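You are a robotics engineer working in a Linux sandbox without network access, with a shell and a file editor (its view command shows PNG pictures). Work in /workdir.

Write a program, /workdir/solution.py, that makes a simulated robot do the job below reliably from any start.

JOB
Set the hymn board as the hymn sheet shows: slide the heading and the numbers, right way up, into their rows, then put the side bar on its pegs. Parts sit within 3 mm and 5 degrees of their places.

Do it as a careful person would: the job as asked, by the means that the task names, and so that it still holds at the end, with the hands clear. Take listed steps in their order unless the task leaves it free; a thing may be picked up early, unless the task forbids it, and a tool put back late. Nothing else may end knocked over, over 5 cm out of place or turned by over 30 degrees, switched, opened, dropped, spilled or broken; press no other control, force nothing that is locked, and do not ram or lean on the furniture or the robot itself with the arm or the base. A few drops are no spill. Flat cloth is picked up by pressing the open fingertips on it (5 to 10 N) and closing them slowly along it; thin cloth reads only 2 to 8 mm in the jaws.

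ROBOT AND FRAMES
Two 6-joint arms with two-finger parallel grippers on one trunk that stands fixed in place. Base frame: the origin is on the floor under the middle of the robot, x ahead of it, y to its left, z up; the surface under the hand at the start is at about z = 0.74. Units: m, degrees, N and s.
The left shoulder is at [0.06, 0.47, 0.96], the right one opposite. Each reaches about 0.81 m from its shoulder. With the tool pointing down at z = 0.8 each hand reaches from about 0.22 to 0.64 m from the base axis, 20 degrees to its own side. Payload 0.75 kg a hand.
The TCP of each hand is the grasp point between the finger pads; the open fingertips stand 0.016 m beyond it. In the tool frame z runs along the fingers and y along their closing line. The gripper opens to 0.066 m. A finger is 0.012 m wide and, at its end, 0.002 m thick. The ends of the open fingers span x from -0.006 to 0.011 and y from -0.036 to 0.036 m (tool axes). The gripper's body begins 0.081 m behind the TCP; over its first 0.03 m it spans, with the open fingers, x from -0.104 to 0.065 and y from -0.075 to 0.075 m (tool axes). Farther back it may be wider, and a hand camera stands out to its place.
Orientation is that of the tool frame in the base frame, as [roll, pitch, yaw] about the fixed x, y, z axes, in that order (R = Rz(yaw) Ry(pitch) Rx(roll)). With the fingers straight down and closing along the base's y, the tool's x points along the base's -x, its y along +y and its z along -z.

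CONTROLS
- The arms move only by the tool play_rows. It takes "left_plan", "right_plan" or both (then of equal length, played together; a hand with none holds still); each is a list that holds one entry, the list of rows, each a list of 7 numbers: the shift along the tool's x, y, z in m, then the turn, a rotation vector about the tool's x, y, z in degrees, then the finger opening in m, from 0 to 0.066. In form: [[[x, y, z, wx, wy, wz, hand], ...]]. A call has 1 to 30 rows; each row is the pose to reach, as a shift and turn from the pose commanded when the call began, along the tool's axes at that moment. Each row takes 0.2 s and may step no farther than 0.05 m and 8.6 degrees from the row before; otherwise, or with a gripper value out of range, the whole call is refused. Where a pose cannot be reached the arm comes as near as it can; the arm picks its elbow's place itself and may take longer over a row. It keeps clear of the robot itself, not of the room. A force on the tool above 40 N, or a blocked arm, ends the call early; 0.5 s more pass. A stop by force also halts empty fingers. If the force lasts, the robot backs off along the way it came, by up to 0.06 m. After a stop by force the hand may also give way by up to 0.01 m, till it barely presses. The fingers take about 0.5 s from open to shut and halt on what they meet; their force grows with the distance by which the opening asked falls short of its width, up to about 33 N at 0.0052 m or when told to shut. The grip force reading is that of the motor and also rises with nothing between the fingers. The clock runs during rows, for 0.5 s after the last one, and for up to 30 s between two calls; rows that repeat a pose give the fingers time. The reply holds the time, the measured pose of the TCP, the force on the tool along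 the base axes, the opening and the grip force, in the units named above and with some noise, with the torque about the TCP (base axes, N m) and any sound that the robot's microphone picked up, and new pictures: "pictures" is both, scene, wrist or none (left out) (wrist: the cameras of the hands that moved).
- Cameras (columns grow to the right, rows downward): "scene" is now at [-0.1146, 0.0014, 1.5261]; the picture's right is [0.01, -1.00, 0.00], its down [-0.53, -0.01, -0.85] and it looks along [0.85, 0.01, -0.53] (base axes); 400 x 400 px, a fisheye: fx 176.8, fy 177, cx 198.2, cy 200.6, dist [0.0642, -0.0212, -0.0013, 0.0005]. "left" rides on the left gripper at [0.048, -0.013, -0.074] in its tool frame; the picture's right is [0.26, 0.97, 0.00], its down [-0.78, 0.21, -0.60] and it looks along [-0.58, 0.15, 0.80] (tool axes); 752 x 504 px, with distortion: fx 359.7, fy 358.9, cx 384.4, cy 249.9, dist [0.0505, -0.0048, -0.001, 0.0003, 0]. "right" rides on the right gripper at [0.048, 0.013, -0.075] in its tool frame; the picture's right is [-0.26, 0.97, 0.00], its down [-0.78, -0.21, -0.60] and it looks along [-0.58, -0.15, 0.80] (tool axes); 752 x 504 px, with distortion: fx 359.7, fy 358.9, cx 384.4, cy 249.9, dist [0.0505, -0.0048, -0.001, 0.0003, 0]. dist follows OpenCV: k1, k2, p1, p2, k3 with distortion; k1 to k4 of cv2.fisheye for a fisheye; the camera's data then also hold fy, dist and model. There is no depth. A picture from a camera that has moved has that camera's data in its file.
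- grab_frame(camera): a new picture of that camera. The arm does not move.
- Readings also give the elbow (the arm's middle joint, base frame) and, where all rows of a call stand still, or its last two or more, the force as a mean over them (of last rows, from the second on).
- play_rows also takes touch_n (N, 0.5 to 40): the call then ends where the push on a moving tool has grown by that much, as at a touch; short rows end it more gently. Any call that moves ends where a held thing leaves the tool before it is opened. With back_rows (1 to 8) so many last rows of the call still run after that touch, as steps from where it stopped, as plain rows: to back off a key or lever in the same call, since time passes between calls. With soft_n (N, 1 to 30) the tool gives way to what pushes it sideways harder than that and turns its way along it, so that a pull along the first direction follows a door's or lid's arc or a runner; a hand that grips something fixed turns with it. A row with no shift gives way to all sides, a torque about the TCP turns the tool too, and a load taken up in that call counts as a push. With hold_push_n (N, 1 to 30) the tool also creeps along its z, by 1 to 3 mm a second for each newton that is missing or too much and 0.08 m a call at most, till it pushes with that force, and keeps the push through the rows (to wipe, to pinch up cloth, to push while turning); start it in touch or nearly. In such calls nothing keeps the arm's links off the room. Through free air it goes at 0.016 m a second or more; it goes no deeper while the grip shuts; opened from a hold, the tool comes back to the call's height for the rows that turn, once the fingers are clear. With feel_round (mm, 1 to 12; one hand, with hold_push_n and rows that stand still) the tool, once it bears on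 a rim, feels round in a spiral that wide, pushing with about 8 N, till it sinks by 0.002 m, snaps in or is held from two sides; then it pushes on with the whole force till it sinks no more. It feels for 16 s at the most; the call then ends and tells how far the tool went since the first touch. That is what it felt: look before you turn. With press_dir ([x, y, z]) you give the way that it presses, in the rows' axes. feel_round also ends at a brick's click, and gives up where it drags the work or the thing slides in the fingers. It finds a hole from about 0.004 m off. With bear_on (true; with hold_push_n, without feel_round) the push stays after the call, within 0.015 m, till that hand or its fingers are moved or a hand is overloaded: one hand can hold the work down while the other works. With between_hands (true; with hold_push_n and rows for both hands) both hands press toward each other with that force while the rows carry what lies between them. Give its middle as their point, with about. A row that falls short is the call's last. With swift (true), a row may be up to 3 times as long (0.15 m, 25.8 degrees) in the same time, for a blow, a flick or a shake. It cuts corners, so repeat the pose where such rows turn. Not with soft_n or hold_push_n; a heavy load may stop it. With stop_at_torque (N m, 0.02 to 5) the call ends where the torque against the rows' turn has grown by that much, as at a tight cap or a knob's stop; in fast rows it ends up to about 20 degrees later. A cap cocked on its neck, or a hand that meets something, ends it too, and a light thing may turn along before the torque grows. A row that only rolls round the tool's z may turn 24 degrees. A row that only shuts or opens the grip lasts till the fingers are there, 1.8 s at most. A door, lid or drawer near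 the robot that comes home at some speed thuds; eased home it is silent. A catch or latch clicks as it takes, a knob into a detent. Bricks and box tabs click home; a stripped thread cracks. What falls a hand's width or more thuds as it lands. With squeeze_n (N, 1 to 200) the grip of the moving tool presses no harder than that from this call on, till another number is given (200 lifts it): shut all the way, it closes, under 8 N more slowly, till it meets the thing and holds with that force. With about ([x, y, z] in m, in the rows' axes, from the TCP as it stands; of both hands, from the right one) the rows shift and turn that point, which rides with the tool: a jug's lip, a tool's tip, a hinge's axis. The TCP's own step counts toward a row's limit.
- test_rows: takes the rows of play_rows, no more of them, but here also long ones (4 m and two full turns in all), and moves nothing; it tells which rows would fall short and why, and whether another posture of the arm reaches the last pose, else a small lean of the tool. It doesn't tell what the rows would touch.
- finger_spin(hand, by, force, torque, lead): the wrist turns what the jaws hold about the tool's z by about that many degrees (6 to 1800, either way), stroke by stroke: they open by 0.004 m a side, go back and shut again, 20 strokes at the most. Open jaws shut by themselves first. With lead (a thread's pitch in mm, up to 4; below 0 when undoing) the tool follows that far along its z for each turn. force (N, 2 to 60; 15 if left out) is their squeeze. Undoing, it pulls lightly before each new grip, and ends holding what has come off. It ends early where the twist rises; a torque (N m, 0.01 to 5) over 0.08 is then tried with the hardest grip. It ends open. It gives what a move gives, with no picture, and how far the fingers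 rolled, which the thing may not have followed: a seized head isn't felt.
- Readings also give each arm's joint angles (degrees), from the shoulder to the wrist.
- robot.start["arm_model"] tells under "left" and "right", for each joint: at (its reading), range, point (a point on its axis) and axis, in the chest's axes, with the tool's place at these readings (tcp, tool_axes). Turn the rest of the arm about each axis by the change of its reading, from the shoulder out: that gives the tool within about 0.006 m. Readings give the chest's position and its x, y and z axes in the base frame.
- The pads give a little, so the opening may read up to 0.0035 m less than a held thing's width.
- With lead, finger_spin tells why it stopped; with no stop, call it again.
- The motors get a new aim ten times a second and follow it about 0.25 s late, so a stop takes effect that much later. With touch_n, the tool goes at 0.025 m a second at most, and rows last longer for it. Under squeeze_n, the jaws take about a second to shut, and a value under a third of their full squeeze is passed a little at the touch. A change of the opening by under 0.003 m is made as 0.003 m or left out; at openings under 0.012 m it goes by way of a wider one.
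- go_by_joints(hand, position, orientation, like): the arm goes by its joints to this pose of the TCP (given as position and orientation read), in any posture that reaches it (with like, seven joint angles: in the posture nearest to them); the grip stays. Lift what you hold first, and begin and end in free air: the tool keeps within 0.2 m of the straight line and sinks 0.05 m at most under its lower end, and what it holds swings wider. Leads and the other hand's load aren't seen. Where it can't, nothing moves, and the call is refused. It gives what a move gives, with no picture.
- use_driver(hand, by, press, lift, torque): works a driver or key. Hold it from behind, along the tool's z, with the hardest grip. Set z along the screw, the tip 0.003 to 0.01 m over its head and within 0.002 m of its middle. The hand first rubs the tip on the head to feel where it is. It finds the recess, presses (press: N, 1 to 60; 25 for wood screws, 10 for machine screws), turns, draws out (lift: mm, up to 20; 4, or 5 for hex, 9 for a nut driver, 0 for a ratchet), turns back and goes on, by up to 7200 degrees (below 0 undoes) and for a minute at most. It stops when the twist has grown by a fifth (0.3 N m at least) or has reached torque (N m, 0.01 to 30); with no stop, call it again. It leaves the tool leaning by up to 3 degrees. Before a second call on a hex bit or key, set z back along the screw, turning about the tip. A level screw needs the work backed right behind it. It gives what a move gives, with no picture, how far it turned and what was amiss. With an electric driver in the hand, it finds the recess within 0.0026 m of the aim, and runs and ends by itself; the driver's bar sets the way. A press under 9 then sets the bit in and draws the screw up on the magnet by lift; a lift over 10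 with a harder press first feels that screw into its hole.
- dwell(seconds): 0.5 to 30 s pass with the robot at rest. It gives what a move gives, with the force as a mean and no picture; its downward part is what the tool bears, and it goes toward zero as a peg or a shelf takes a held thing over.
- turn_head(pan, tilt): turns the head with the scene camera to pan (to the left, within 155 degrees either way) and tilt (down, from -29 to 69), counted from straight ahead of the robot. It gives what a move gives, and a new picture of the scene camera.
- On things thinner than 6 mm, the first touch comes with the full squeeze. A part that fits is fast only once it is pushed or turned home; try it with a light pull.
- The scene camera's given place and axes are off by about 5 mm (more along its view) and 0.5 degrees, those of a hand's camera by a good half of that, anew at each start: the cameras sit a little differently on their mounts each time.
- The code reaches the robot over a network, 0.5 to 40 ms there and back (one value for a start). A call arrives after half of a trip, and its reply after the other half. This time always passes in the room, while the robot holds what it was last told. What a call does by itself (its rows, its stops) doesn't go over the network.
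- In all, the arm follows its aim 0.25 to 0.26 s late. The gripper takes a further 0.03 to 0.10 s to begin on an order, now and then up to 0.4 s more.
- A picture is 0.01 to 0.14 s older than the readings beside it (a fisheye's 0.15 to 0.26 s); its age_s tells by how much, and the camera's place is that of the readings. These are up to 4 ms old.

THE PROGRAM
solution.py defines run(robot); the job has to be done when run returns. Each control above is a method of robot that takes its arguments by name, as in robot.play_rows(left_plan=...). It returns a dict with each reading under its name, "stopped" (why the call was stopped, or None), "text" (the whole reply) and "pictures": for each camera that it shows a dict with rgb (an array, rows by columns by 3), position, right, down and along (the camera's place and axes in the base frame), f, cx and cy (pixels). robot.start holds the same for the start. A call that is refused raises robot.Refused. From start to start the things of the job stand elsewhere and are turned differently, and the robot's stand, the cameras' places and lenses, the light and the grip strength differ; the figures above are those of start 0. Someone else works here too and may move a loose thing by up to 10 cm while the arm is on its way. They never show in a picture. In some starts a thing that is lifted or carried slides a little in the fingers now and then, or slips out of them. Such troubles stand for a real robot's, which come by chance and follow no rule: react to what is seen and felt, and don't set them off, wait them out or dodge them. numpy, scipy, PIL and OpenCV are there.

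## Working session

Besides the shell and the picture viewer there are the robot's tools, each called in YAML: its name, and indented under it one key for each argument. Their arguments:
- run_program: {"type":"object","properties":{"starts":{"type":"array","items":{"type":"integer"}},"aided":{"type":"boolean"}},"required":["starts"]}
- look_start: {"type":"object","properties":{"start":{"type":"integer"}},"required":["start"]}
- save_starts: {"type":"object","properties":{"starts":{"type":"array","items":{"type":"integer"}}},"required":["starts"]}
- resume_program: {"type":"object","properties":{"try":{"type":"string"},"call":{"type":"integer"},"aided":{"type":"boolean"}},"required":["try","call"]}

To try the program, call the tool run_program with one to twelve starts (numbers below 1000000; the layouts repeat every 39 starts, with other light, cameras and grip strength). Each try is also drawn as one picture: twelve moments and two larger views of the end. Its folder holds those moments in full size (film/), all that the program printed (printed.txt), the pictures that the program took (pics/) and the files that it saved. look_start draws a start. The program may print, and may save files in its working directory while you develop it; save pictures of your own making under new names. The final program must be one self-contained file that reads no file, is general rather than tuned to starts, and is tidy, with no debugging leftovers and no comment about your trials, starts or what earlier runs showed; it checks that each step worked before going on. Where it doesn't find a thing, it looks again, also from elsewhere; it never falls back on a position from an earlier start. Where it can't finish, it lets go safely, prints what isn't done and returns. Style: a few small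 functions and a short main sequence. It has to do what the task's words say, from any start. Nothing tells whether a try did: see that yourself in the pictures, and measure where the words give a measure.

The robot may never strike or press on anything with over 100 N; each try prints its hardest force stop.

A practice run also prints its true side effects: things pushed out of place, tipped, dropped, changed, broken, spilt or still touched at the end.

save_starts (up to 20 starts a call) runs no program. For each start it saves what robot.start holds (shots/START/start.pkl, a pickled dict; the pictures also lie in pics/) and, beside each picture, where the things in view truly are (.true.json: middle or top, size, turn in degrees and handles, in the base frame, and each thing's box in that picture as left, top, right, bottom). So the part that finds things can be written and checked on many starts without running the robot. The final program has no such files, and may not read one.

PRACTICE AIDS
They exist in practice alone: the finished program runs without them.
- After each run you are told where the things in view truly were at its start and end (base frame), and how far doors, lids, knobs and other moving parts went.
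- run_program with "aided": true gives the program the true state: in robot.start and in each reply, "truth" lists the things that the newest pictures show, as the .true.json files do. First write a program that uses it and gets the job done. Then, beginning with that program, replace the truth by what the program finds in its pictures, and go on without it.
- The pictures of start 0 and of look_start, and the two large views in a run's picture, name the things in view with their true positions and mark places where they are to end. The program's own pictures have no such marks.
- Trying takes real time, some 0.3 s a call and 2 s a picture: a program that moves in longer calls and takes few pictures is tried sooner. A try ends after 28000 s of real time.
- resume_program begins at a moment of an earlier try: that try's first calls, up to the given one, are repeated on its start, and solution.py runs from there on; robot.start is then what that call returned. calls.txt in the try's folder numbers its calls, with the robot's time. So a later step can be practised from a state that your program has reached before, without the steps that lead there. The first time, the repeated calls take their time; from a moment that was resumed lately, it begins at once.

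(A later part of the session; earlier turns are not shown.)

```bash
cd /workdir && cat src/c_see.py
```

```text
# ---------------------------------------------------------------- pictures

# How far a guess may be off: along its x, y, z and about them.
LOOSE, ROUGH, NEAR, CLOSE = (15, 15, 15, 6, 6, 5), (10, 10, 8, 3, 3, 3), (4, 4, 3, 3, 3, 3), (3, 3, 1.5, 0.5, 0.5, 1)


def camera_pose(picture):
    pose = shift(*np.array(picture["position"]) * 1000)
    axes = np.array([picture["right"], picture["down"], picture["along"]]).T
    pose[:3, :3] = Rotation.from_matrix(axes).as_matrix()
    return pose


class Shot:
    """A picture, the pose of its camera and the things that are known to stand in its view."""

    def __init__(self, picture, pose, cover=()):
        self.lens, self.pose, self.cover = picture, pose, list(cover)
        self.image = cv2.GaussianBlur(picture["rgb"].astype(np.float32), (0, 0), 0.6)

    def project(self, points):
        local, lens = apply(inv(self.pose), points), self.lens
        x, y = np.moveaxis(local[..., :2] / np.maximum(local[..., 2:], 1e-3), -1, 0)
        square = x * x + y * y
        if lens["model"] == "fisheye":
            angle = np.arctan(np.sqrt(square))
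            scale = angle * np.polyval([*lens["dist"][::-1], 1], angle ** 2) / np.sqrt(square + 1e-12)
            x, y = x * scale, y * scale
        else:
            k1, k2, p1, p2, k3 = lens["dist"]
            square = np.minimum(square, 3.0)
            scale = np.polyval([k3, k2, k1, 1], square)
            x, y = (x * scale + 2 * p1 * x * y + p2 * (square + 2 * x * x),
                    y * scale + 2 * p2 * x * y + p1 * (square + 2 * y * y))
        return np.stack([lens["f"] * x + lens["cx"], lens["fy"] * y + lens["cy"]], -1)

    def in_view(self, points, cover=()):
        """Which points lie in the picture with nothing known in front of them."""
        pixels = self.project(points)
        seen = ((pixels > 4) & (pixels < np.array(self.image.shape[1::-1]) - 5)).all(-1)
        for shape, pose in self.cover + list(cover):
            eye = apply(inv(pose), self.pose[:3, 3])
            seen[seen] = shape.cast(eye, apply(inv(pose), points[seen]) - eye)[0] > 1
        return seen

    def sample(self, pixels):
        pixels = pixels.astype(np.float32)
        return cv2.remap(self.image, pixels[..., 0], pixels[..., 1], cv2.INTER_LINEAR)

    def flat_view(self, plane, half, step):
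        """The picture on the xy plane of a pose: columns along its x, rows along its y."""
        return self.sample(self.project(apply(plane, grid(half, step))))


def visible_edges(shot, shape, pose, cover):
    """The shape's edge points that should show: place, normal in the picture, colour contrast (zero if unknown)."""
    eye = apply(inv(pose), shot.pose[:3, 3])
    rays = shape.points - eye
    rim = np.flatnonzero(((shape.side_a * rays).sum(1) < 0) != ((shape.side_b * rays).sum(1) < 0))
    rim = rim[shot.in_view(apply(pose, shape.points[rim]))]
    outward = unit(np.cross(shape.tangents[rim], rays[rim]))
    outward *= np.sign((outward * (shape.side_a + shape.side_b)[rim]).sum(1))[:, None]
    pixel = outward * np.linalg.norm(rays[rim], axis=1, keepdims=True) / shot.lens["f"]
    hits = [shape.cast(eye, rays[rim] + pixel * across) for across in (-2, -0.2, 0.2, 2)]
    tones = [np.where(np.isinf(depth), BACKGROUND, shape.tones[number]) for depth, number in hits]
    clear = (hits[1][1] == shape.owner[rim]) & (tones[0] == tones[1]) & (tones[1] != tones[2]) & (tones[2] == tones[3])
    rows = np.c_[shape.points[rim], shape.tangents[rim], outward, tones[1], tones[2]][clear]
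    rows = np.r_[rows, shape.marks]
    for across in (-0.8, 0.8):
        rows = rows[shot.in_view(apply(pose, rows[:, :3] + across * rows[:, 6:9]), cover)]
    here, ahead, outside = (shot.project(apply(pose, rows[:, :3] + 0.1 * by)) for by in (0, rows[:, 3:6], rows[:, 6:9]))
    normals = unit(ahead - here)[:, ::-1] * [1, -1]
    normals *= np.sign((normals * (outside - here)).sum(1))[:, None]
    inner, outer = rows[:, 9:].astype(int).T
    known = (inner != BROWN) | (outer != BACKGROUND)
    return rows[:, :3], normals, unit(COLOURS[outer] - COLOURS[inner]) * known[:, None]


def seek_edges(shot, pixels, normals, contrast, reach):
    """How far along each normal the picture shows an edge of that contrast, and whether it shows one."""
    steps = np.arange(-reach - 1, reach + 1.1, 0.5)
    lines = pixels[:, None] + steps[:, None] * normals[:, None]
    colours = sum(shot.sample(lines + along * normals[:, None, ::-1] * [1, -1]) for along in (-1.5, 0, 1.5)) / 3
    change, steps = (colours[:, 3:] - colours[:, :-3]) / 1.5, steps[:-3] + 0.75
    rise = np.where(contrast.any(1)[:, None], (change * contrast[:, None]).sum(-1), np.linalg.norm(change, axis=-1))
    best = np.clip((rise * np.exp(-0.5 * (steps / reach) ** 2)).argmax(1), 1, len(steps) - 2)
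    before, peak, after = (rise[np.arange(len(rise)), best + k] for k in (-1, 0, 1))
    found = (peak >= np.maximum(before, after)) & (peak > 4)
    return steps[best] + 0.25 * (before - after) / np.minimum(before - 2 * peak + after, -1e-6), found


class Fit:
    """A shape laid onto the edges of a picture, starting from a guess that is good to about `doubt`.

    pose: where it lies. share: the part of its visible edges that the picture bears out.
    weight: the information matrix of the pose, for a twist in the shape's own frame.
    """

    def __init__(self, shot, shape, guess, doubt, reach, cover=(), offset=(0, 0, 0)):
        self.pose, self.share, self.count, self.weight = guess @ shift(*offset), 0.0, 0, np.zeros((6, 6))
        prior = np.diag(1.0 / np.square(doubt))
        for reach in np.r_[np.geomspace(reach, 2.5, 2 + round(reach / 5)), 2.5]:
            points, normals, contrast = visible_edges(shot, shape, self.pose, cover)
            if len(points) < 20:
                self.share, self.count = 0.0, 0
                return

            def across(pose):
                return (shot.project(apply(pose, points)) * normals).sum(1)

            gap, found = seek_edges(shot, shot.project(apply(self.pose, points)), normals, contrast, reach)
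            edges = across(self.pose) + gap
            slopes = np.stack([across(self.pose @ twist(0.01 * e)) - across(self.pose) for e in np.eye(6)], 1) / 0.01
            for scale in (reach / 2, reach / 3, reach / 4, reach / 5):
                miss = edges - across(self.pose)
                trust = found / (1 + (miss / scale) ** 2) ** 1.5 / (scale ** 2 * 4)
                self.weight = slopes.T @ (slopes * trust[:, None])
                pull = slopes.T @ (trust * miss) - prior @ untwist(inv(guess) @ self.pose)
                self.pose = self.pose @ twist(np.linalg.solve(self.weight + prior, pull))
            good = found & (np.abs(edges - across(self.pose)) < 1.0)
            self.share, self.count = good.mean(), good.sum()


def fit_round(shot, shape, guess, doubt, spread, enough, cover=()):
    """The best of the fits that start ever farther from the guess, until one has `enough` for its share."""
    fits = []
    for offset in sorted(grid((spread, spread), 5.0).reshape(-1, 3), key=np.linalg.norm):
        fits.append(Fit(shot, shape, guess, doubt, 14, cover, offset))
        if fits[-1].share > enough:
            break
    return max(fits, key=lambda fit: fit.count * fit.share)


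def likely_places(shot, shape, guess, spread, swing, wrong, step=3.0):
    """Level poses within `spread` and `swing` of the guess, those first that look most like the shape."""
    model, plane = cv2.GaussianBlur(shape.top_view(step), (0, 0), 1.0), raised(guess, RAIL_TOP)
    half = [spread + np.hypot(*model.shape[:2]) * step / 2] * 2
    view, points = shot.flat_view(plane, half, step), apply(plane, grid(half, step))
    seen = shot.in_view(points.reshape(-1, 3)).reshape(view.shape[:2])
    view[~seen] = view[seen].mean(0) if seen.any() else 0
    view, places = cv2.GaussianBlur(view, (0, 0), 0.8), []
    for angle in np.arange(-swing, swing + 1, 3.0):
        turned = cv2.warpAffine(view, cv2.getRotationMatrix2D([len(view) // 2] * 2, angle, 1), view.shape[:2])
        score = cv2.matchTemplate(turned, model, cv2.TM_CCOEFF_NORMED)
        offsets = grid((np.array(score.shape[::-1]) // 2) * step, step)
        score[np.linalg.norm(offsets, axis=-1) > spread] = -1
        peaks = (score == cv2.dilate(score, np.ones((9, 9)))) & (score > 0.15)
        places += [(value, guess @ turn("z", angle) @ shift(*at)) for value, at in zip(score[peaks], offsets[peaks])]
    distinct = []
    for _, pose in sorted((place for place in places if not wrong(place[1])), key=lambda place: -place[0])[:60]:
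        if all(np.linalg.norm(untwist(inv(other) @ pose)) > 15 for other in distinct):
            distinct.append(pose)
    return distinct


def gold_lines(shot, plane, half, step=0.7):
    """The thin gold lines on a dark ground in a plane: a frame along each, and its length."""
    view, points = shot.flat_view(plane, half, step), grid(half, step)[..., :2]
    disc = cv2.getStructuringElement(cv2.MORPH_ELLIPSE, (11, 11))
    red, green, blue = np.moveaxis(view, -1, 0)
    yellow = cv2.morphologyEx(np.minimum(red, green) - blue, cv2.MORPH_TOPHAT, disc)
    gold = ((yellow > np.maximum(0.5 * cv2.dilate(yellow, disc), 0.22 * green + 4)) & (green > 0.68 * red)
            & (cv2.morphologyEx(green.copy(), cv2.MORPH_OPEN, disc) < 0.7 * green))
    _, labels, boxes, _ = cv2.connectedComponentsWithStats(gold.astype(np.uint8))
    lines = []
    for number in np.flatnonzero(boxes[1:, 4] > 12) + 1:
        blob = points[labels == number]
        spread, axes = np.linalg.eigh(np.cov(blob.T))
        width, length = np.sqrt(12 * np.abs(spread))
        if 6 < length < 75 and width < min(5.5, length / 2.5):
            angle = np.degrees(np.arctan(axes[1, 1] / (axes[0, 1] + 1e-9)))
            lines.append((plane @ shift(*blob.mean(0)) @ turn("z", angle), length))
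    return lines


def read_face(shot, pose):
    """The white digit on a card as a unit vector, set to a standard place, size and slant."""
    white = shot.flat_view(pose @ shift(0, 4, 3), (16, 19), 0.5).min(-1)
    white = white - np.percentile(white, 25)
    brightest = np.maximum(cv2.dilate(white, np.ones((9, 9))), 0.5 * np.percentile(white, 98))
    _, labels, boxes, _ = cv2.connectedComponentsWithStats((white > 0.5 * brightest).astype(np.uint8))
    ink = (labels == np.argmax(np.r_[0, boxes[1:, 4]])).astype(np.float32)
    where = np.argwhere(ink)
    slant = np.linalg.cholesky(np.cov(where.T, bias=True) + np.eye(2))
    rows, columns = np.moveaxis(grid((2.4, 2.4), 0.1)[..., 1::-1] @ slant.T + where.mean(0), -1, 0).astype(np.float32)
    face = cv2.GaussianBlur(cv2.remap(ink, columns, rows, cv2.INTER_LINEAR), (0, 0), 1.5).ravel()
    return unit(face - face.mean())


class Part:
    """A card or the side bar and where it was seen last. A card is also known by what is printed on it."""

    def __init__(self, shape, pose, shot=None):
        self.shape, self.pose, self.printing, self.learnt = shape, pose, shape, 0.8
        self.face = read_face(shot, pose) if shape is NUMBER else None
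        if shot:
            self.learn(shot)

    def alike(self, other):
        return self.face @ other.face > 0.9

    def shows_at(self, shot, pose):
        return self.face is None or self.face @ read_face(shot, pose) > 0.86

    def learn(self, shot):
        """Notes the edges of the print, which show alike on any ground, unlike the card's dark outline."""
        face, half = self.pose @ shift(z=3), self.shape.size[:2] / 2 - 3
        green = cv2.GaussianBlur(shot.flat_view(face, half, 0.25)[..., 1], (0, 0), 1.0)
        slope = np.stack(np.gradient(green)[::-1] + (0 * green,), -1)
        slope *= 1000 / np.linalg.norm(slope, axis=-1).max()
        edge = cv2.Canny(*(slope[..., k].astype(np.int16) for k in (0, 1)), 250, 350, L2gradient=True) > 0
        points, darker = grid(half, 0.25)[edge][::3] + [0, 0, 3], -unit(slope[edge][::3])
        marks = np.c_[points, np.cross([0, 0, 1], darker), darker, np.tile([GOLD, BLACK], (len(points), 1))]
        self.printing = Shape([(BLACK, self.shape.corners[0])], np.inf, marks[shot.in_view(apply(self.pose, points))])

    def fit(self, shot, guess, doubt, spread, cover=()):
        """The fits of the print and of the outline; the part may be nearer or farther than it seems at first."""
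        first = fit_round(shot, self.printing, guess, doubt, spread, 0.85, cover)
        outline = Fit(shot, self.shape, first.pose if first.share > 0.5 else guess, doubt, 12, cover)
        ray = unit(outline.pose[:3, 3] - shot.pose[:3, 3])
        fits = [Fit(shot, self.printing, shift(*depth * ray) @ outline.pose, doubt, 7, cover) for depth in (0, -5, 5, 10)]
        return max([first] + fits, key=lambda fit: fit.count), outline


def card_guesses(shot, near, shape):
    """Poses for cards of this shape on the gold lines round a point of the table."""
    return [line @ turn("z", angle) @ shift(0, -GOLD_LINE, -3)
            for line, length in gold_lines(shot, shift(*near[:2], TABLE + RAIL_TOP), (280, 280))
            if 0.7 < length / (shape.size[0] / 2) < 1.3 for angle in (0, 180)]


def spot_cards(shot, near, shape):
    """The cards of this shape that lie free and in full view."""
    fits = [Fit(shot, shape, guess, LOOSE, 8) for guess in card_guesses(shot, near, shape)]
    face = grid(shape.size[:2] / 2 - 4, 2).reshape(-1, 3) + [0, 0, 3]
    return [Part(shape, fit.pose, shot) for fit in fits
            if fit.share > 0.7 and shot.in_view(apply(fit.pose, face)).mean() > (0.97 if shape is NUMBER else 0.8)]


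def read_tiles(shot, plane):
    """The digits in the sheet's picture of the board, in reading order; none unless all of them show."""
    lines = [(inv(plane) @ line, length) for line, length in gold_lines(shot, plane, (300, 140))]
    lines = [(line, length) for line, length in lines if abs(yaw_of(line)) < 25]
    usual = np.median([length for _, length in lines] or [0])
    spots = np.array([line[:3, 3] for line, length in lines if 0.65 < length / usual < 1.5])
    if len(spots) != 3 * (len(ROWS) - 1):
        return []
    slope = np.tan(np.radians(np.median([yaw_of(line) for line, _ in lines])))
    rows = spots[np.argsort(slope * spots[:, 0] - spots[:, 1])].reshape(-1, 3, 3)
    rows = np.array([row[np.argsort(row[:, 0])] for row in rows])
    tiles = np.tile(np.eye(4), (len(spots), 1, 1))
    for column, vectors in ((0, np.gradient(rows, axis=1) / 39), (1, np.gradient(rows, axis=0) / -PITCH), (3, rows)):
        tiles[:, :3, column] = vectors.reshape(-1, 3)
    return [read_face(shot, plane @ tile @ shift(0, -GOLD_LINE, -3)) for tile in tiles]
```

```bash
cd /workdir && cat src/d_arm.py src/e_survey.py
```

```text
# ---------------------------------------------------------------- arms

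UPPER_ARM, FOREARM, HAND, ELBOW_SET = np.hypot(60, 300), 300.0, 200.0, np.degrees(np.arctan2(60, 300))
DOWN = turn("x", 180)


def joint_frames(side, q):
    frames = [shift(60, 470 * side, 960) @ turn("z", -side * q[0])]
    for link in (turn("y", q[1]), shift(60, 0, 300) @ turn("y", q[2] - 90), turn("x", -side * q[3]),
                 shift(FOREARM) @ turn("y", q[4]), turn("x", -side * q[5]), shift(HAND) @ turn("y", 90)):
        frames.append(frames[-1] @ link)
    return frames


def forward(side, q):
    return joint_frames(side, q)[-1]


def inverse(side, pose):
    """The joint angles for a tool pose; beyond reach, those of the stretched arm."""
    wrist = apply(pose, [0, 0, -HAND]) - [60, 470 * side, 960]
    bend = np.arccos(min(1.0, (wrist @ wrist - UPPER_ARM ** 2 - FOREARM ** 2) / (2 * UPPER_ARM * FOREARM)))
    shoulder = (np.arctan2(np.hypot(*wrist[:2]), wrist[2])
                - np.arctan2(FOREARM * np.sin(bend), UPPER_ARM + FOREARM * np.cos(bend)))
    q = np.degrees([-side * np.arctan2(wrist[1], wrist[0]), shoulder, bend]) + [0, -ELBOW_SET, ELBOW_SET]
    rest = turn("y", 90 - q[1] - q[2]) @ turn("z", side * q[0]) @ pose @ turn("y", -90)
    roll, pitch, spin = np.degrees([np.arctan2(rest[1, 0], -rest[2, 0]), np.arccos(np.clip(rest[0, 0], -1, 1)),
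                                    np.arctan2(rest[0, 1], rest[0, 2])])
    return np.r_[q, -side * roll, pitch, -side * spin]


def gravity_load(side, q):
    """About how much the arm's own weight twists each joint, in N m."""
    frames = joint_frames(side, q)
    masses = [(1, apply(frames[1], [20, 0, 180]), 0.8), (2, apply(frames[2], [190, 0, 0]), 0.75),
              (5, apply(frames[6], [-10, 0, -100]), 0.8)]
    axes = [-side * frames[0][:3, 2], frames[1][:3, 1], frames[2][:3, 1],
            -side * frames[3][:3, 0], frames[4][:3, 1], -side * frames[5][:3, 0]]
    return np.array([sum(np.cross(at - frames[j][:3, 3], [0, 0, -0.00981 * kg]) @ axes[j]
                         for link, at, kg in masses if link >= j) for j in range(6)])


def tool_angles(pose):
    return Rotation.from_matrix((pose @ DOWN)[:3, :3]).as_euler("ZYX", degrees=True)


def hand_pose(heading, lean):
    """A tool at the origin whose camera side faces `heading` and whose fingers lean that way by `lean`."""
    return turn("z", heading) @ turn("y", -lean) @ DOWN


def grip_on(heading, lean, x=0.0, y=0.0, z=0.0):
    """A tool whose fingertips stand over (x, y) with their lowest edge at height z."""
    hand = hand_pose(heading, lean)
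    tips = apply(hand, [[TIP_X[0], 0, TIP_Z], [TIP_X[1], 0, TIP_Z]])
    middle = tips[0] + np.clip(0.5 - lean / 100, 0.15, 0.85) * (tips[1] - tips[0])
    return shift(x - middle[0], y - middle[1], z - tips[:, 2].min()) @ hand


class Arm:
    """One arm. It makes up for sag and friction in its joints and for the errors of their readings."""

    SAG = np.array([0, 0.155, 0.14, 0.15, 0.15, 0])
    FRICTION = np.array([0.15, 0.15, 0.1, 0.15, 0.15, 0.18])
    LOAD_FRICTION = np.array([0, 0.085, 0.08, 0.05, 0.05, 0])
    BULK = np.array([[x, y, z] for x in (-104, 65) for y in (-30, 30) for z in (-81, -111)]
                    + [[0, 75, -81], [0, -75, -81], [0, 58, -55], [0, -58, -55], [-22, 0, -45], [22, 0, -45]])

    def __init__(self, robot, name):
        self.robot, self.name, self.side = robot, name, 1 if name == "left" else -1
        self.error, self.drift, self.asked, self.fence = np.zeros(6), np.zeros(6), 66.0, np.inf
        self.note(robot.start)
        self.stated_mount = inv(forward(self.side, self.q)) @ camera_pose(robot.start["pictures"][name])
        self.mount, self.base, self.command = self.stated_mount, np.eye(4), None
        self.shoulder = np.array([60, 470 * self.side, 960])
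        self.park = shift(330, 480 * self.side, 980) @ hand_pose(60 * self.side, 0)

    def note(self, reply):
        pose = shift(*np.array(reply[self.name + "_position"]) * 1000)
        pose[:3, :3] = Rotation.from_euler("xyz", reply[self.name + "_orientation"], degrees=True).as_matrix()
        self.q, self.opening = inverse(self.side, pose), reply[self.name + "_grip_width"] * 1000
        self.force = np.array(reply[self.name + "_contact_force"])

    @property
    def pose(self):
        return self.tool(self.q)

    def tool(self, q):
        return self.base @ forward(self.side, q + self.error)

    def joints(self, pose):
        return inverse(self.side, inv(self.base) @ pose) - self.error

    def strain(self, *poses):
        """How near the worst of the poses comes to the joints' limits or to what stands about; endless if too near."""
        worst = 0.0
        for pose in poses:
            q, (x, y, z) = self.joints(pose), apply(pose, self.BULK).T
            joints = (65 - q[2]) / 40, (44 - q[2]) / 8, np.max((np.abs(q[2:] - [80, 0, 68, 0]) - [60, 58, 43, 156]) / 4)
            room = np.max(np.where(x < 200, 840, TABLE + BOARD_TOP + 15) - z) / 4
            aside = np.max(np.minimum(self.side * y - self.fence, 870 - z)) / 10
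            worst = max(worst, *joints, room, aside)
        return worst if worst < 3 else np.inf

    def lead(self, q, way):
        """How far the command must lie ahead of each joint that moves the given way (-1, 0 or 1)."""
        load = gravity_load(self.side, q)
        return self.drift - self.SAG * load + way * (self.FRICTION + self.LOAD_FRICTION * np.abs(load))

    def sync(self):
        """Gives the arm its own place as an absolute command, from which later rows count."""
        self.command = forward(self.side, self.q + self.lead(self.q, 0))
        angles = Rotation.from_matrix(self.command[:3, :3]).as_euler("xyz", degrees=True)
        try:
            self.note(self.robot.go_by_joints(hand=self.name, position=(self.command[:3, 3] / 1000).tolist(),
                                              orientation=angles.tolist(), like=np.insert(self.q, 2, 0).tolist()))
        except self.robot.Refused as refusal:
            print("the arm stays as it is:", refusal)

    def play(self, commands, **options):
        """Sends joint commands as rows, with more rows in between where a step would be too long."""
        way = [self.command]
        for q in commands:
            last, step = way[-1], untwist(inv(way[-1]) @ forward(self.side, q))
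            parts = 1 + int(max(np.linalg.norm(step[:3]) / 48, np.linalg.norm(step[3:]) / 8.3))
            way += [last @ twist(step * (k + 1) / parts) for k in range(parts)]
        for first in range(1, len(way), 30):
            poses = way[first:first + 30]
            rows = [[*(untwist(inv(self.command) @ pose) / [1000, 1000, 1000, 1, 1, 1]).tolist(), self.asked / 1000]
                    for pose in poses]
            reply = self.robot.play_rows(**{self.name + "_plan": [rows]}, pictures="none", **options)
            self.command = poses[-1]
            self.note(reply)
            if reply["stopped"]:
                self.sync()
                raise Trouble(f"the {self.name} arm was stopped: {reply['stopped']}")

    def follow(self, path):
        """Moves through joint angles, one set a row; returns the way that each joint went last."""
        commands, way = [], np.zeros(6)
        for before, q, after in zip([self.q] + path, path, path[1:] + path[-1:]):
            way = np.where(np.abs(after - before) > 0.02, np.sign(after - before), way)
            commands.append(q + self.lead(q, way))
        self.play(commands + commands[-1:])
        return way

    def in_reach(self, pose, reach):
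        """The pose, drawn toward the shoulder if its wrist lies farther from that than `reach`."""
        wrist = apply(pose, [0, 0, -HAND]) - self.shoulder
        return shift(*unit(wrist[:2]) * min(0, np.sqrt(reach ** 2 - wrist[2] ** 2) - np.hypot(*wrist[:2]))) @ pose

    def line(self, start, end, speed):
        """Joint angles along a smoothly timed move. The wrist turns the way its range allows, upright if it is empty."""
        angles, goal = tool_angles(start), tool_angles(end)
        spin = self.joints(end) - self.joints(start)
        goal[0] += 360 * round((self.side * (spin[5] - spin[0]) - goal[0] + angles[0]) / 360)
        travel, upright = end[:3, 3] - start[:3, 3], self.asked > 0 and abs(goal[0] - angles[0]) > 60
        reach = max(595, *(np.linalg.norm(apply(pose, [0, 0, -HAND]) - self.shoulder) for pose in (start, end)))
        count = int(max(np.linalg.norm(travel) / speed * 5, np.linalg.norm(goal - angles) / 4.5, 2)) + 1
        path = []
        for part in (1 - np.cos(np.pi * np.arange(1, count + 1) / count)) / 2:
            yaw, *tilt = angles + part * (goal - angles)
            pitch, roll = np.array(tilt) * (1 - upright * np.sin(np.pi * part))
            pose = shift(*start[:3, 3] + part * travel) @ turn("z", yaw) @ turn("y", pitch) @ turn("x", roll) @ DOWN
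            path.append(self.joints(self.in_reach(pose, min(reach, 604))))
        return path

    def slide(self, *poses, speed=30):
        """Moves through poses that may touch the work, or lie a little inside it."""
        corners = (self.pose,) + poses
        return self.follow([q for start, end in zip(corners, corners[1:]) for q in self.line(start, end, speed)])

    def move(self, *poses, speed=110):
        """Moves through free air, checks the arrival and learns how far the joints trail their commands."""
        for _ in range(2):
            start, way = self.q, self.slide(*poses, speed=speed)
            miss = self.joints(poses[-1]) - self.q
            if np.linalg.norm(poses[-1][:3, 3] - self.pose[:3, 3]) < 12 and np.abs(miss).max() < 4:
                self.drift += 0.15 * (way * (self.q - start) > 0.5) * np.clip(miss, -0.5, 0.5)
                return
            self.sync()
            poses = poses[-1:]
        raise Trouble(f"the {self.name} arm did not get where it was sent")

    def shove(self, goal):
        """Slides a load along the table, sending the command on by as much as the soft joints leave the hand behind."""
        beyond = np.zeros(2)
        for _ in range(3):
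            self.slide(shift(*beyond) @ goal, speed=35)
            lag = goal[:2, 3] - self.pose[:2, 3]
            note("  lag", goal[:3, 3] - self.pose[:3, 3], self.force)
            if np.linalg.norm(lag) < 5:
                return
            beyond = np.clip(beyond + lag, -32, 32)

    def travel(self, goal):
        """Goes up, across and down to a pose."""
        start, goal = self.pose, self.in_reach(goal, 601)
        if np.linalg.norm(untwist(inv(start) @ goal)) < 8:
            return
        level, corners = np.clip(max(start[2, 3], goal[2, 3]), 816, 880), []
        if np.linalg.norm(goal[:2, 3] - start[:2, 3]) > 20 or np.linalg.norm(untwist(inv(start) @ goal)[3:]) > 10:
            corners = [self.in_reach(raised(pose, level - pose[2, 3]), 601) for pose in (start, goal) if pose[2, 3] < level - 2]
        self.move(*corners, goal, speed=150)

    def settle(self, pose, within, frame, points=((3, 0, TIP_Z),), tries=20):
        """Nudges points of the tool to where `pose` has them, within so many mm along the axes of `frame`.

        The joints stick and slip, so each nudge moves as few of them as will do.
        """
        def miss_at(q):
            now = self.tool(q)
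            return np.r_[np.ravel((apply(pose, points) - apply(now, points)) @ frame[:3, :3] / within),
                         untwist(inv(now) @ pose)[3:] / 0.7]

        for _ in range(tries):
            miss = miss_at(self.q)
            if np.abs(miss).max() < 1 or np.linalg.norm((pose - self.pose)[:3, 3]) > 12:
                break
            slopes = np.stack([miss - miss_at(self.q + 0.1 * e) for e in np.eye(6)], 1) / 0.1
            choices = [np.linalg.lstsq(slopes * used, miss, rcond=None)[0] * used
                       for used in itertools.product((0, 1), repeat=6) if any(used)]
            nudge = min(choices, key=lambda c: np.sum((miss - slopes @ c) ** 2) + 0.35 * np.count_nonzero(c))
            way, command, rest = np.sign(nudge), inverse(self.side, self.command), self.q + self.lead(self.q, 0)
            play = self.lead(self.q, 1) - self.lead(self.q, 0)
            slack = np.clip(way * (command - rest), 0.9 * play, play + 0.5)
            goal = rest + way * (slack + np.clip(np.abs(nudge), 0.06, 1.5))
            before = self.q
            self.play([(command + goal) / 2, goal, goal])
            trace("nudge", self.name, before, nudge, command - rest, goal - rest, self.q - before, self.asked)
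        return np.abs(miss_at(self.q)).max() < 1

    def relax(self):
        """Stops pressing on whatever the hand touches."""
        self.play([self.q + self.lead(self.q, 0)] * 2)

    def grip(self, opening, **options):
        self.asked = opening
        self.play([inverse(self.side, self.command)] * 4, **options)

    def look(self):
        picture = self.robot.grab_frame(camera=self.name)["pictures"][self.name]
        self.q = inverse(self.side, camera_pose(picture) @ inv(self.stated_mount))
        return Shot(picture, self.pose @ self.mount, [(finger_cover(self.opening), self.pose)])


# ---------------------------------------------------------------- survey

TOP_VIEWS = (0, 25), (20, 25), (-20, 25), (170, 0), (150, -15), (135, -30)
TEST_VIEWS = ((0, 20, 200), (40, 0, 180), (150, -20, 200), (80, -5, 170), (-20, 30, 160), (-80, 15, 200),
              (-25, 5, 230), (115, -25, 200), (185, -30, 190), (140, 0, 190), (-100, 30, 170))


class Scene:
    """The arms, where the board is and was at first, and the cards that are set in it."""

    def __init__(self, robot):
        self.robot, self.arms = robot, [Arm(robot, "left"), Arm(robot, "right")]
        self.board = self.origin = None
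        self.filled, self.model = {}, BOARD

    def go(self, arm, pose):
        """Brings one hand to a pose, with the other one out of the way."""
        for other in self.arms:
            if other is not arm:
                other.travel(other.park)
        arm.travel(pose)

    def suggestions(self, shape, swing):
        """Places within reach where the head's camera seems to show the shape, as the head looks about."""
        for pan in (0, 25, -25):
            for arm in self.arms:
                arm.travel(arm.park)
            self.robot.turn_head(pan=pan, tilt=50)
            self.robot.dwell(seconds=0.5)
            picture = self.robot.grab_frame(camera="scene")["pictures"]["scene"]
            places = likely_places(Shot(picture, camera_pose(picture)), shape, shift(480, 0, TABLE), 680, swing,
                                   lambda pose: not 240 < pose[0, 3] < 740)
            yield from places[:3]

    def hover(self, point, distance, views=TOP_VIEWS):
        """Brings a hand's camera to look at a point, and gives that arm, if any can do so."""
        for (heading, lean), arm in itertools.product(views, sorted(self.arms, key=lambda arm: -arm.side * point[1])):
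            pose = view_pose(arm, point, heading * arm.side, lean, distance)
            if np.isfinite(arm.strain(pose)):
                arm.asked = 66
                self.go(arm, pose)
                return arm

    def view(self, point, distance=280, views=TOP_VIEWS):
        arm = self.hover(point, distance, views)
        return arm and arm.look()

    def views_round(self, *points):
        """Pictures of these points of the table, then of places ever farther round them."""
        for radius, count in ((0, 1), (90, 4), (190, 8)):
            for k, point in itertools.product(range(count), points):
                near = apply(shift(*point[:2], TABLE + FLOOR) @ turn("z", 360 * k / count), [radius, 0, 0])
                shot = self.view(near) if near[0] > 230 else None
                if shot:
                    yield shot, near


def view_pose(arm, point, heading, lean, distance):
    """The tool pose from which the camera has `point` in the clear part of its picture."""
    hand = hand_pose(heading, lean)
    return shift(*point - apply(hand @ arm.stated_mount, distance * unit(np.array([0, -0.2, 1])))) @ hand


def best_fit(shot, shape, guess, spread, swing, wrong=lambda pose: False):
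    """The best fit from the guess and the likely places round it, if any has enough of an outline."""
    guesses = [guess] + likely_places(shot, shape, guess, spread, swing, wrong)[:4]
    fits = [Fit(shot, shape, pose, ROUGH, 20) for pose in guesses]
    fits = [fit for fit in fits if fit.count > 100 and not wrong(fit.pose)]
    return max(fits, key=lambda fit: fit.share * fit.count, default=None)


def solve_errors(arm, sightings, board):
    """Joint errors and camera mount that put the board in one level place in all pictures."""
    doubt = np.r_[0.5, 0.5, 0.5, 1.5, 1.5, 1.5, 0.3, 0.3, 0.3, 0.2, 0.2, 0.2, 100, 100, 0.5, 30]

    def misfit(x):
        place = board @ twist([*x[12:15], 0, 0, x[15]])
        misses = [root @ untwist(inv(forward(arm.side, q + x[:6]) @ arm.mount @ twist(x[6:12]) @ seen) @ place)
                  for q, seen, root in sightings]
        return np.r_[np.ravel(misses), x / doubt]

    best = least_squares(misfit, np.r_[arm.error, np.zeros(10)], loss="soft_l1", x_scale=np.minimum(doubt, 2))
    note("solve", best.x, np.abs(best.fun).max())
    return best.x[:6], arm.mount @ twist(best.x[6:12]), levelled(board @ twist([*best.x[12:15], 0, 0, best.x[15]]), TABLE)


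def calibrate(scene, arm, board):
    """Learns a hand's camera mount from its fingertips, and its joint errors from views of the board."""
    sightings, tips_seen, aim = [], 0.0, board[:3, 3] + [-90, 50 * arm.side, RAIL_TOP]
    for heading, lean, distance in TEST_VIEWS:
        pose = view_pose(arm, aim, heading * arm.side, lean, distance)
        if len(sightings) == 6 or np.isinf(arm.strain(pose)):
            continue
        scene.go(arm, pose)
        shot = arm.look()
        tips = Fit(Shot(shot.lens, arm.stated_mount), fingertips(arm.opening), np.eye(4), (4, 3, 4, 0.25, 0.25, 0.25), 25)
        if tips.share > tips_seen:
            tips_seen, arm.mount = tips.share, inv(tips.pose) @ arm.stated_mount
        shot.pose = arm.pose @ arm.mount
        fit = best_fit(shot, BOARD, board, 30 if sightings else 90, 9)
        note("calib", arm.name, heading, lean, "tips", tips.share, untwist(tips.pose), "board", *([fit.share, fit.count, fit.pose] if fit else []))
        if fit and fit.share > 0.55:
            spread = np.linalg.inv(fit.weight + 1e-6 * np.eye(6)) + np.diag([0.3, 0.3, 0.3, 0.08, 0.08, 0.08]) ** 2
            sightings.append((arm.q, inv(shot.pose) @ fit.pose, np.linalg.cholesky(np.linalg.inv(spread)).T))
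            arm.error, mount, board = solve_errors(arm, sightings, levelled(fit.pose, TABLE))
    if len(sightings) < 3:
        raise Trouble(f"the {arm.name} hand does not see the board")
    arm.mount = mount
    return board


def meet_board(scene):
    """Finds the board, calibrates both arms on it and makes them agree on where it is."""
    for guess in scene.suggestions(BOARD, 180):
        try:
            left, right = scene.arms
            scene.board = scene.origin = calibrate(scene, left, guess)
            right.base = scene.board @ inv(calibrate(scene, right, scene.board))
            return note("board", scene.board, right.base)
        except Trouble as trouble:
            print(trouble)
    raise Trouble("the board was not found")


def collect_cards(scene):
    """Looks to both sides of the board until it has seen a heading and enough numbers."""
    cards = []
    for shot, near in scene.views_round(*(scene.board[:3, 3] + [0, 240 * side, 0] for side in (1, -1))):
        for card in spot_cards(shot, near, HEADING) + spot_cards(shot, near, NUMBER):
            if all(np.linalg.norm(card.pose[:2, 3] - other.pose[:2, 3]) > 25 for other in cards):
                cards.append(card)
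                note("card", card.shape.size[0], card.pose)
        headings, numbers = ([card for card in cards if card.shape is shape] for shape in (HEADING, NUMBER))
        if headings and len(numbers) >= 3 * (len(ROWS) - 1):
            return headings[0], numbers
    raise Trouble("some of the cards were not found")


def read_sheet(scene, numbers):
    """Reads the sheet behind the board; gives a sample card for each of its digits, in reading order."""
    for aside, distance in ((-110, 300), (-170, 300), (-50, 300), (-110, 380), (30, 340), (-240, 340)):
        plane = shift(*scene.board[:2, 3] + [255, aside], TABLE + 110) @ turn("z", -90) @ turn("x", 70)
        shot = scene.view(plane[:3, 3], distance, ((180, -45), (165, -45), (150, -45), (180, -35), (150, -35)))
        tiles = read_tiles(shot, plane) if shot else []
        note("tiles", len(tiles))
        if tiles:
            likeness = np.array(tiles) @ np.array([card.face for card in numbers]).T
            slots, chosen = linear_sum_assignment(-likeness)
            note("likeness", likeness[slots, chosen], chosen, likeness.max(1) - likeness[slots, chosen])
            if likeness[slots, chosen].min() > 0.9:
                return [numbers[k] for k in chosen]
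    raise Trouble("the hymn sheet could not be read")


def find_again(scene, shape, last, wrong=lambda pose: False, cover=()):
    """Finds the board or the bar: near where it was seen last, else wherever the head's camera suggests."""
    bar = shape is BAR
    guesses = itertools.chain([] if last is None else [levelled(last, TABLE)], scene.suggestions(shape, 90 if bar else 180))
    for guess in itertools.filterfalse(wrong, guesses):
        for shot in filter(None, (scene.view(guess[:3, 3] + [0, 0, RAIL_TOP], distance) for distance in (280, 340))):
            shot.cover += cover
            fit = best_fit(shot, shape, guess, 110, 45 if bar else 15, wrong)
            note("find", guess, *([fit.share, fit.count, fit.pose] if fit else []))
            if fit and fit.share > (0.65 if bar else 0.5):
                return fit.pose
    raise Trouble(f"the {'side bar' if bar else 'board'} was not found")


def find_bar(scene, last):
    """The side bar, which is not to be mistaken for the bar that is fixed to the board."""
    fixed = scene.board @ shift(-BAR_SEAT[0, 3], BAR_SEAT[1, 3])
    pose = find_again(scene, BAR, last, lambda pose: np.all(np.abs(inv(fixed) @ pose)[:2, 3] < (25, 160)))
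    return pose @ turn("z", 0 if pose[:3, 0] @ scene.board[:3, 0] > 0 else 180)


def find_card(scene, card):
    """A loose card like this one, as near as may be to where that was seen last."""
    def is_set(pose):
        x, y, z = (inv(scene.board) @ pose)[:3, 3]
        return z < LIP_TOP and any(abs(y - row) < 6 and HOME < x < span[1] - 10 for row, span in scene.filled.items())

    for shot, near in scene.views_round(card.pose[:3, 3]):
        fits = [card.fit(shot, guess, LOOSE, 0)[0] for guess in card_guesses(shot, near, card.shape)]
        note("twins", *(x for fit in fits if fit.share > 0.5 for x in (fit.share, fit.pose)))
        twins = [fit.pose for fit in fits if fit.share > 0.65 and not is_set(fit.pose) and card.shows_at(shot, fit.pose)]
        if twins:
            return min(twins, key=lambda pose: np.linalg.norm(pose[:2, 3] - card.pose[:2, 3]))
    raise Trouble("a card was not found again")
```

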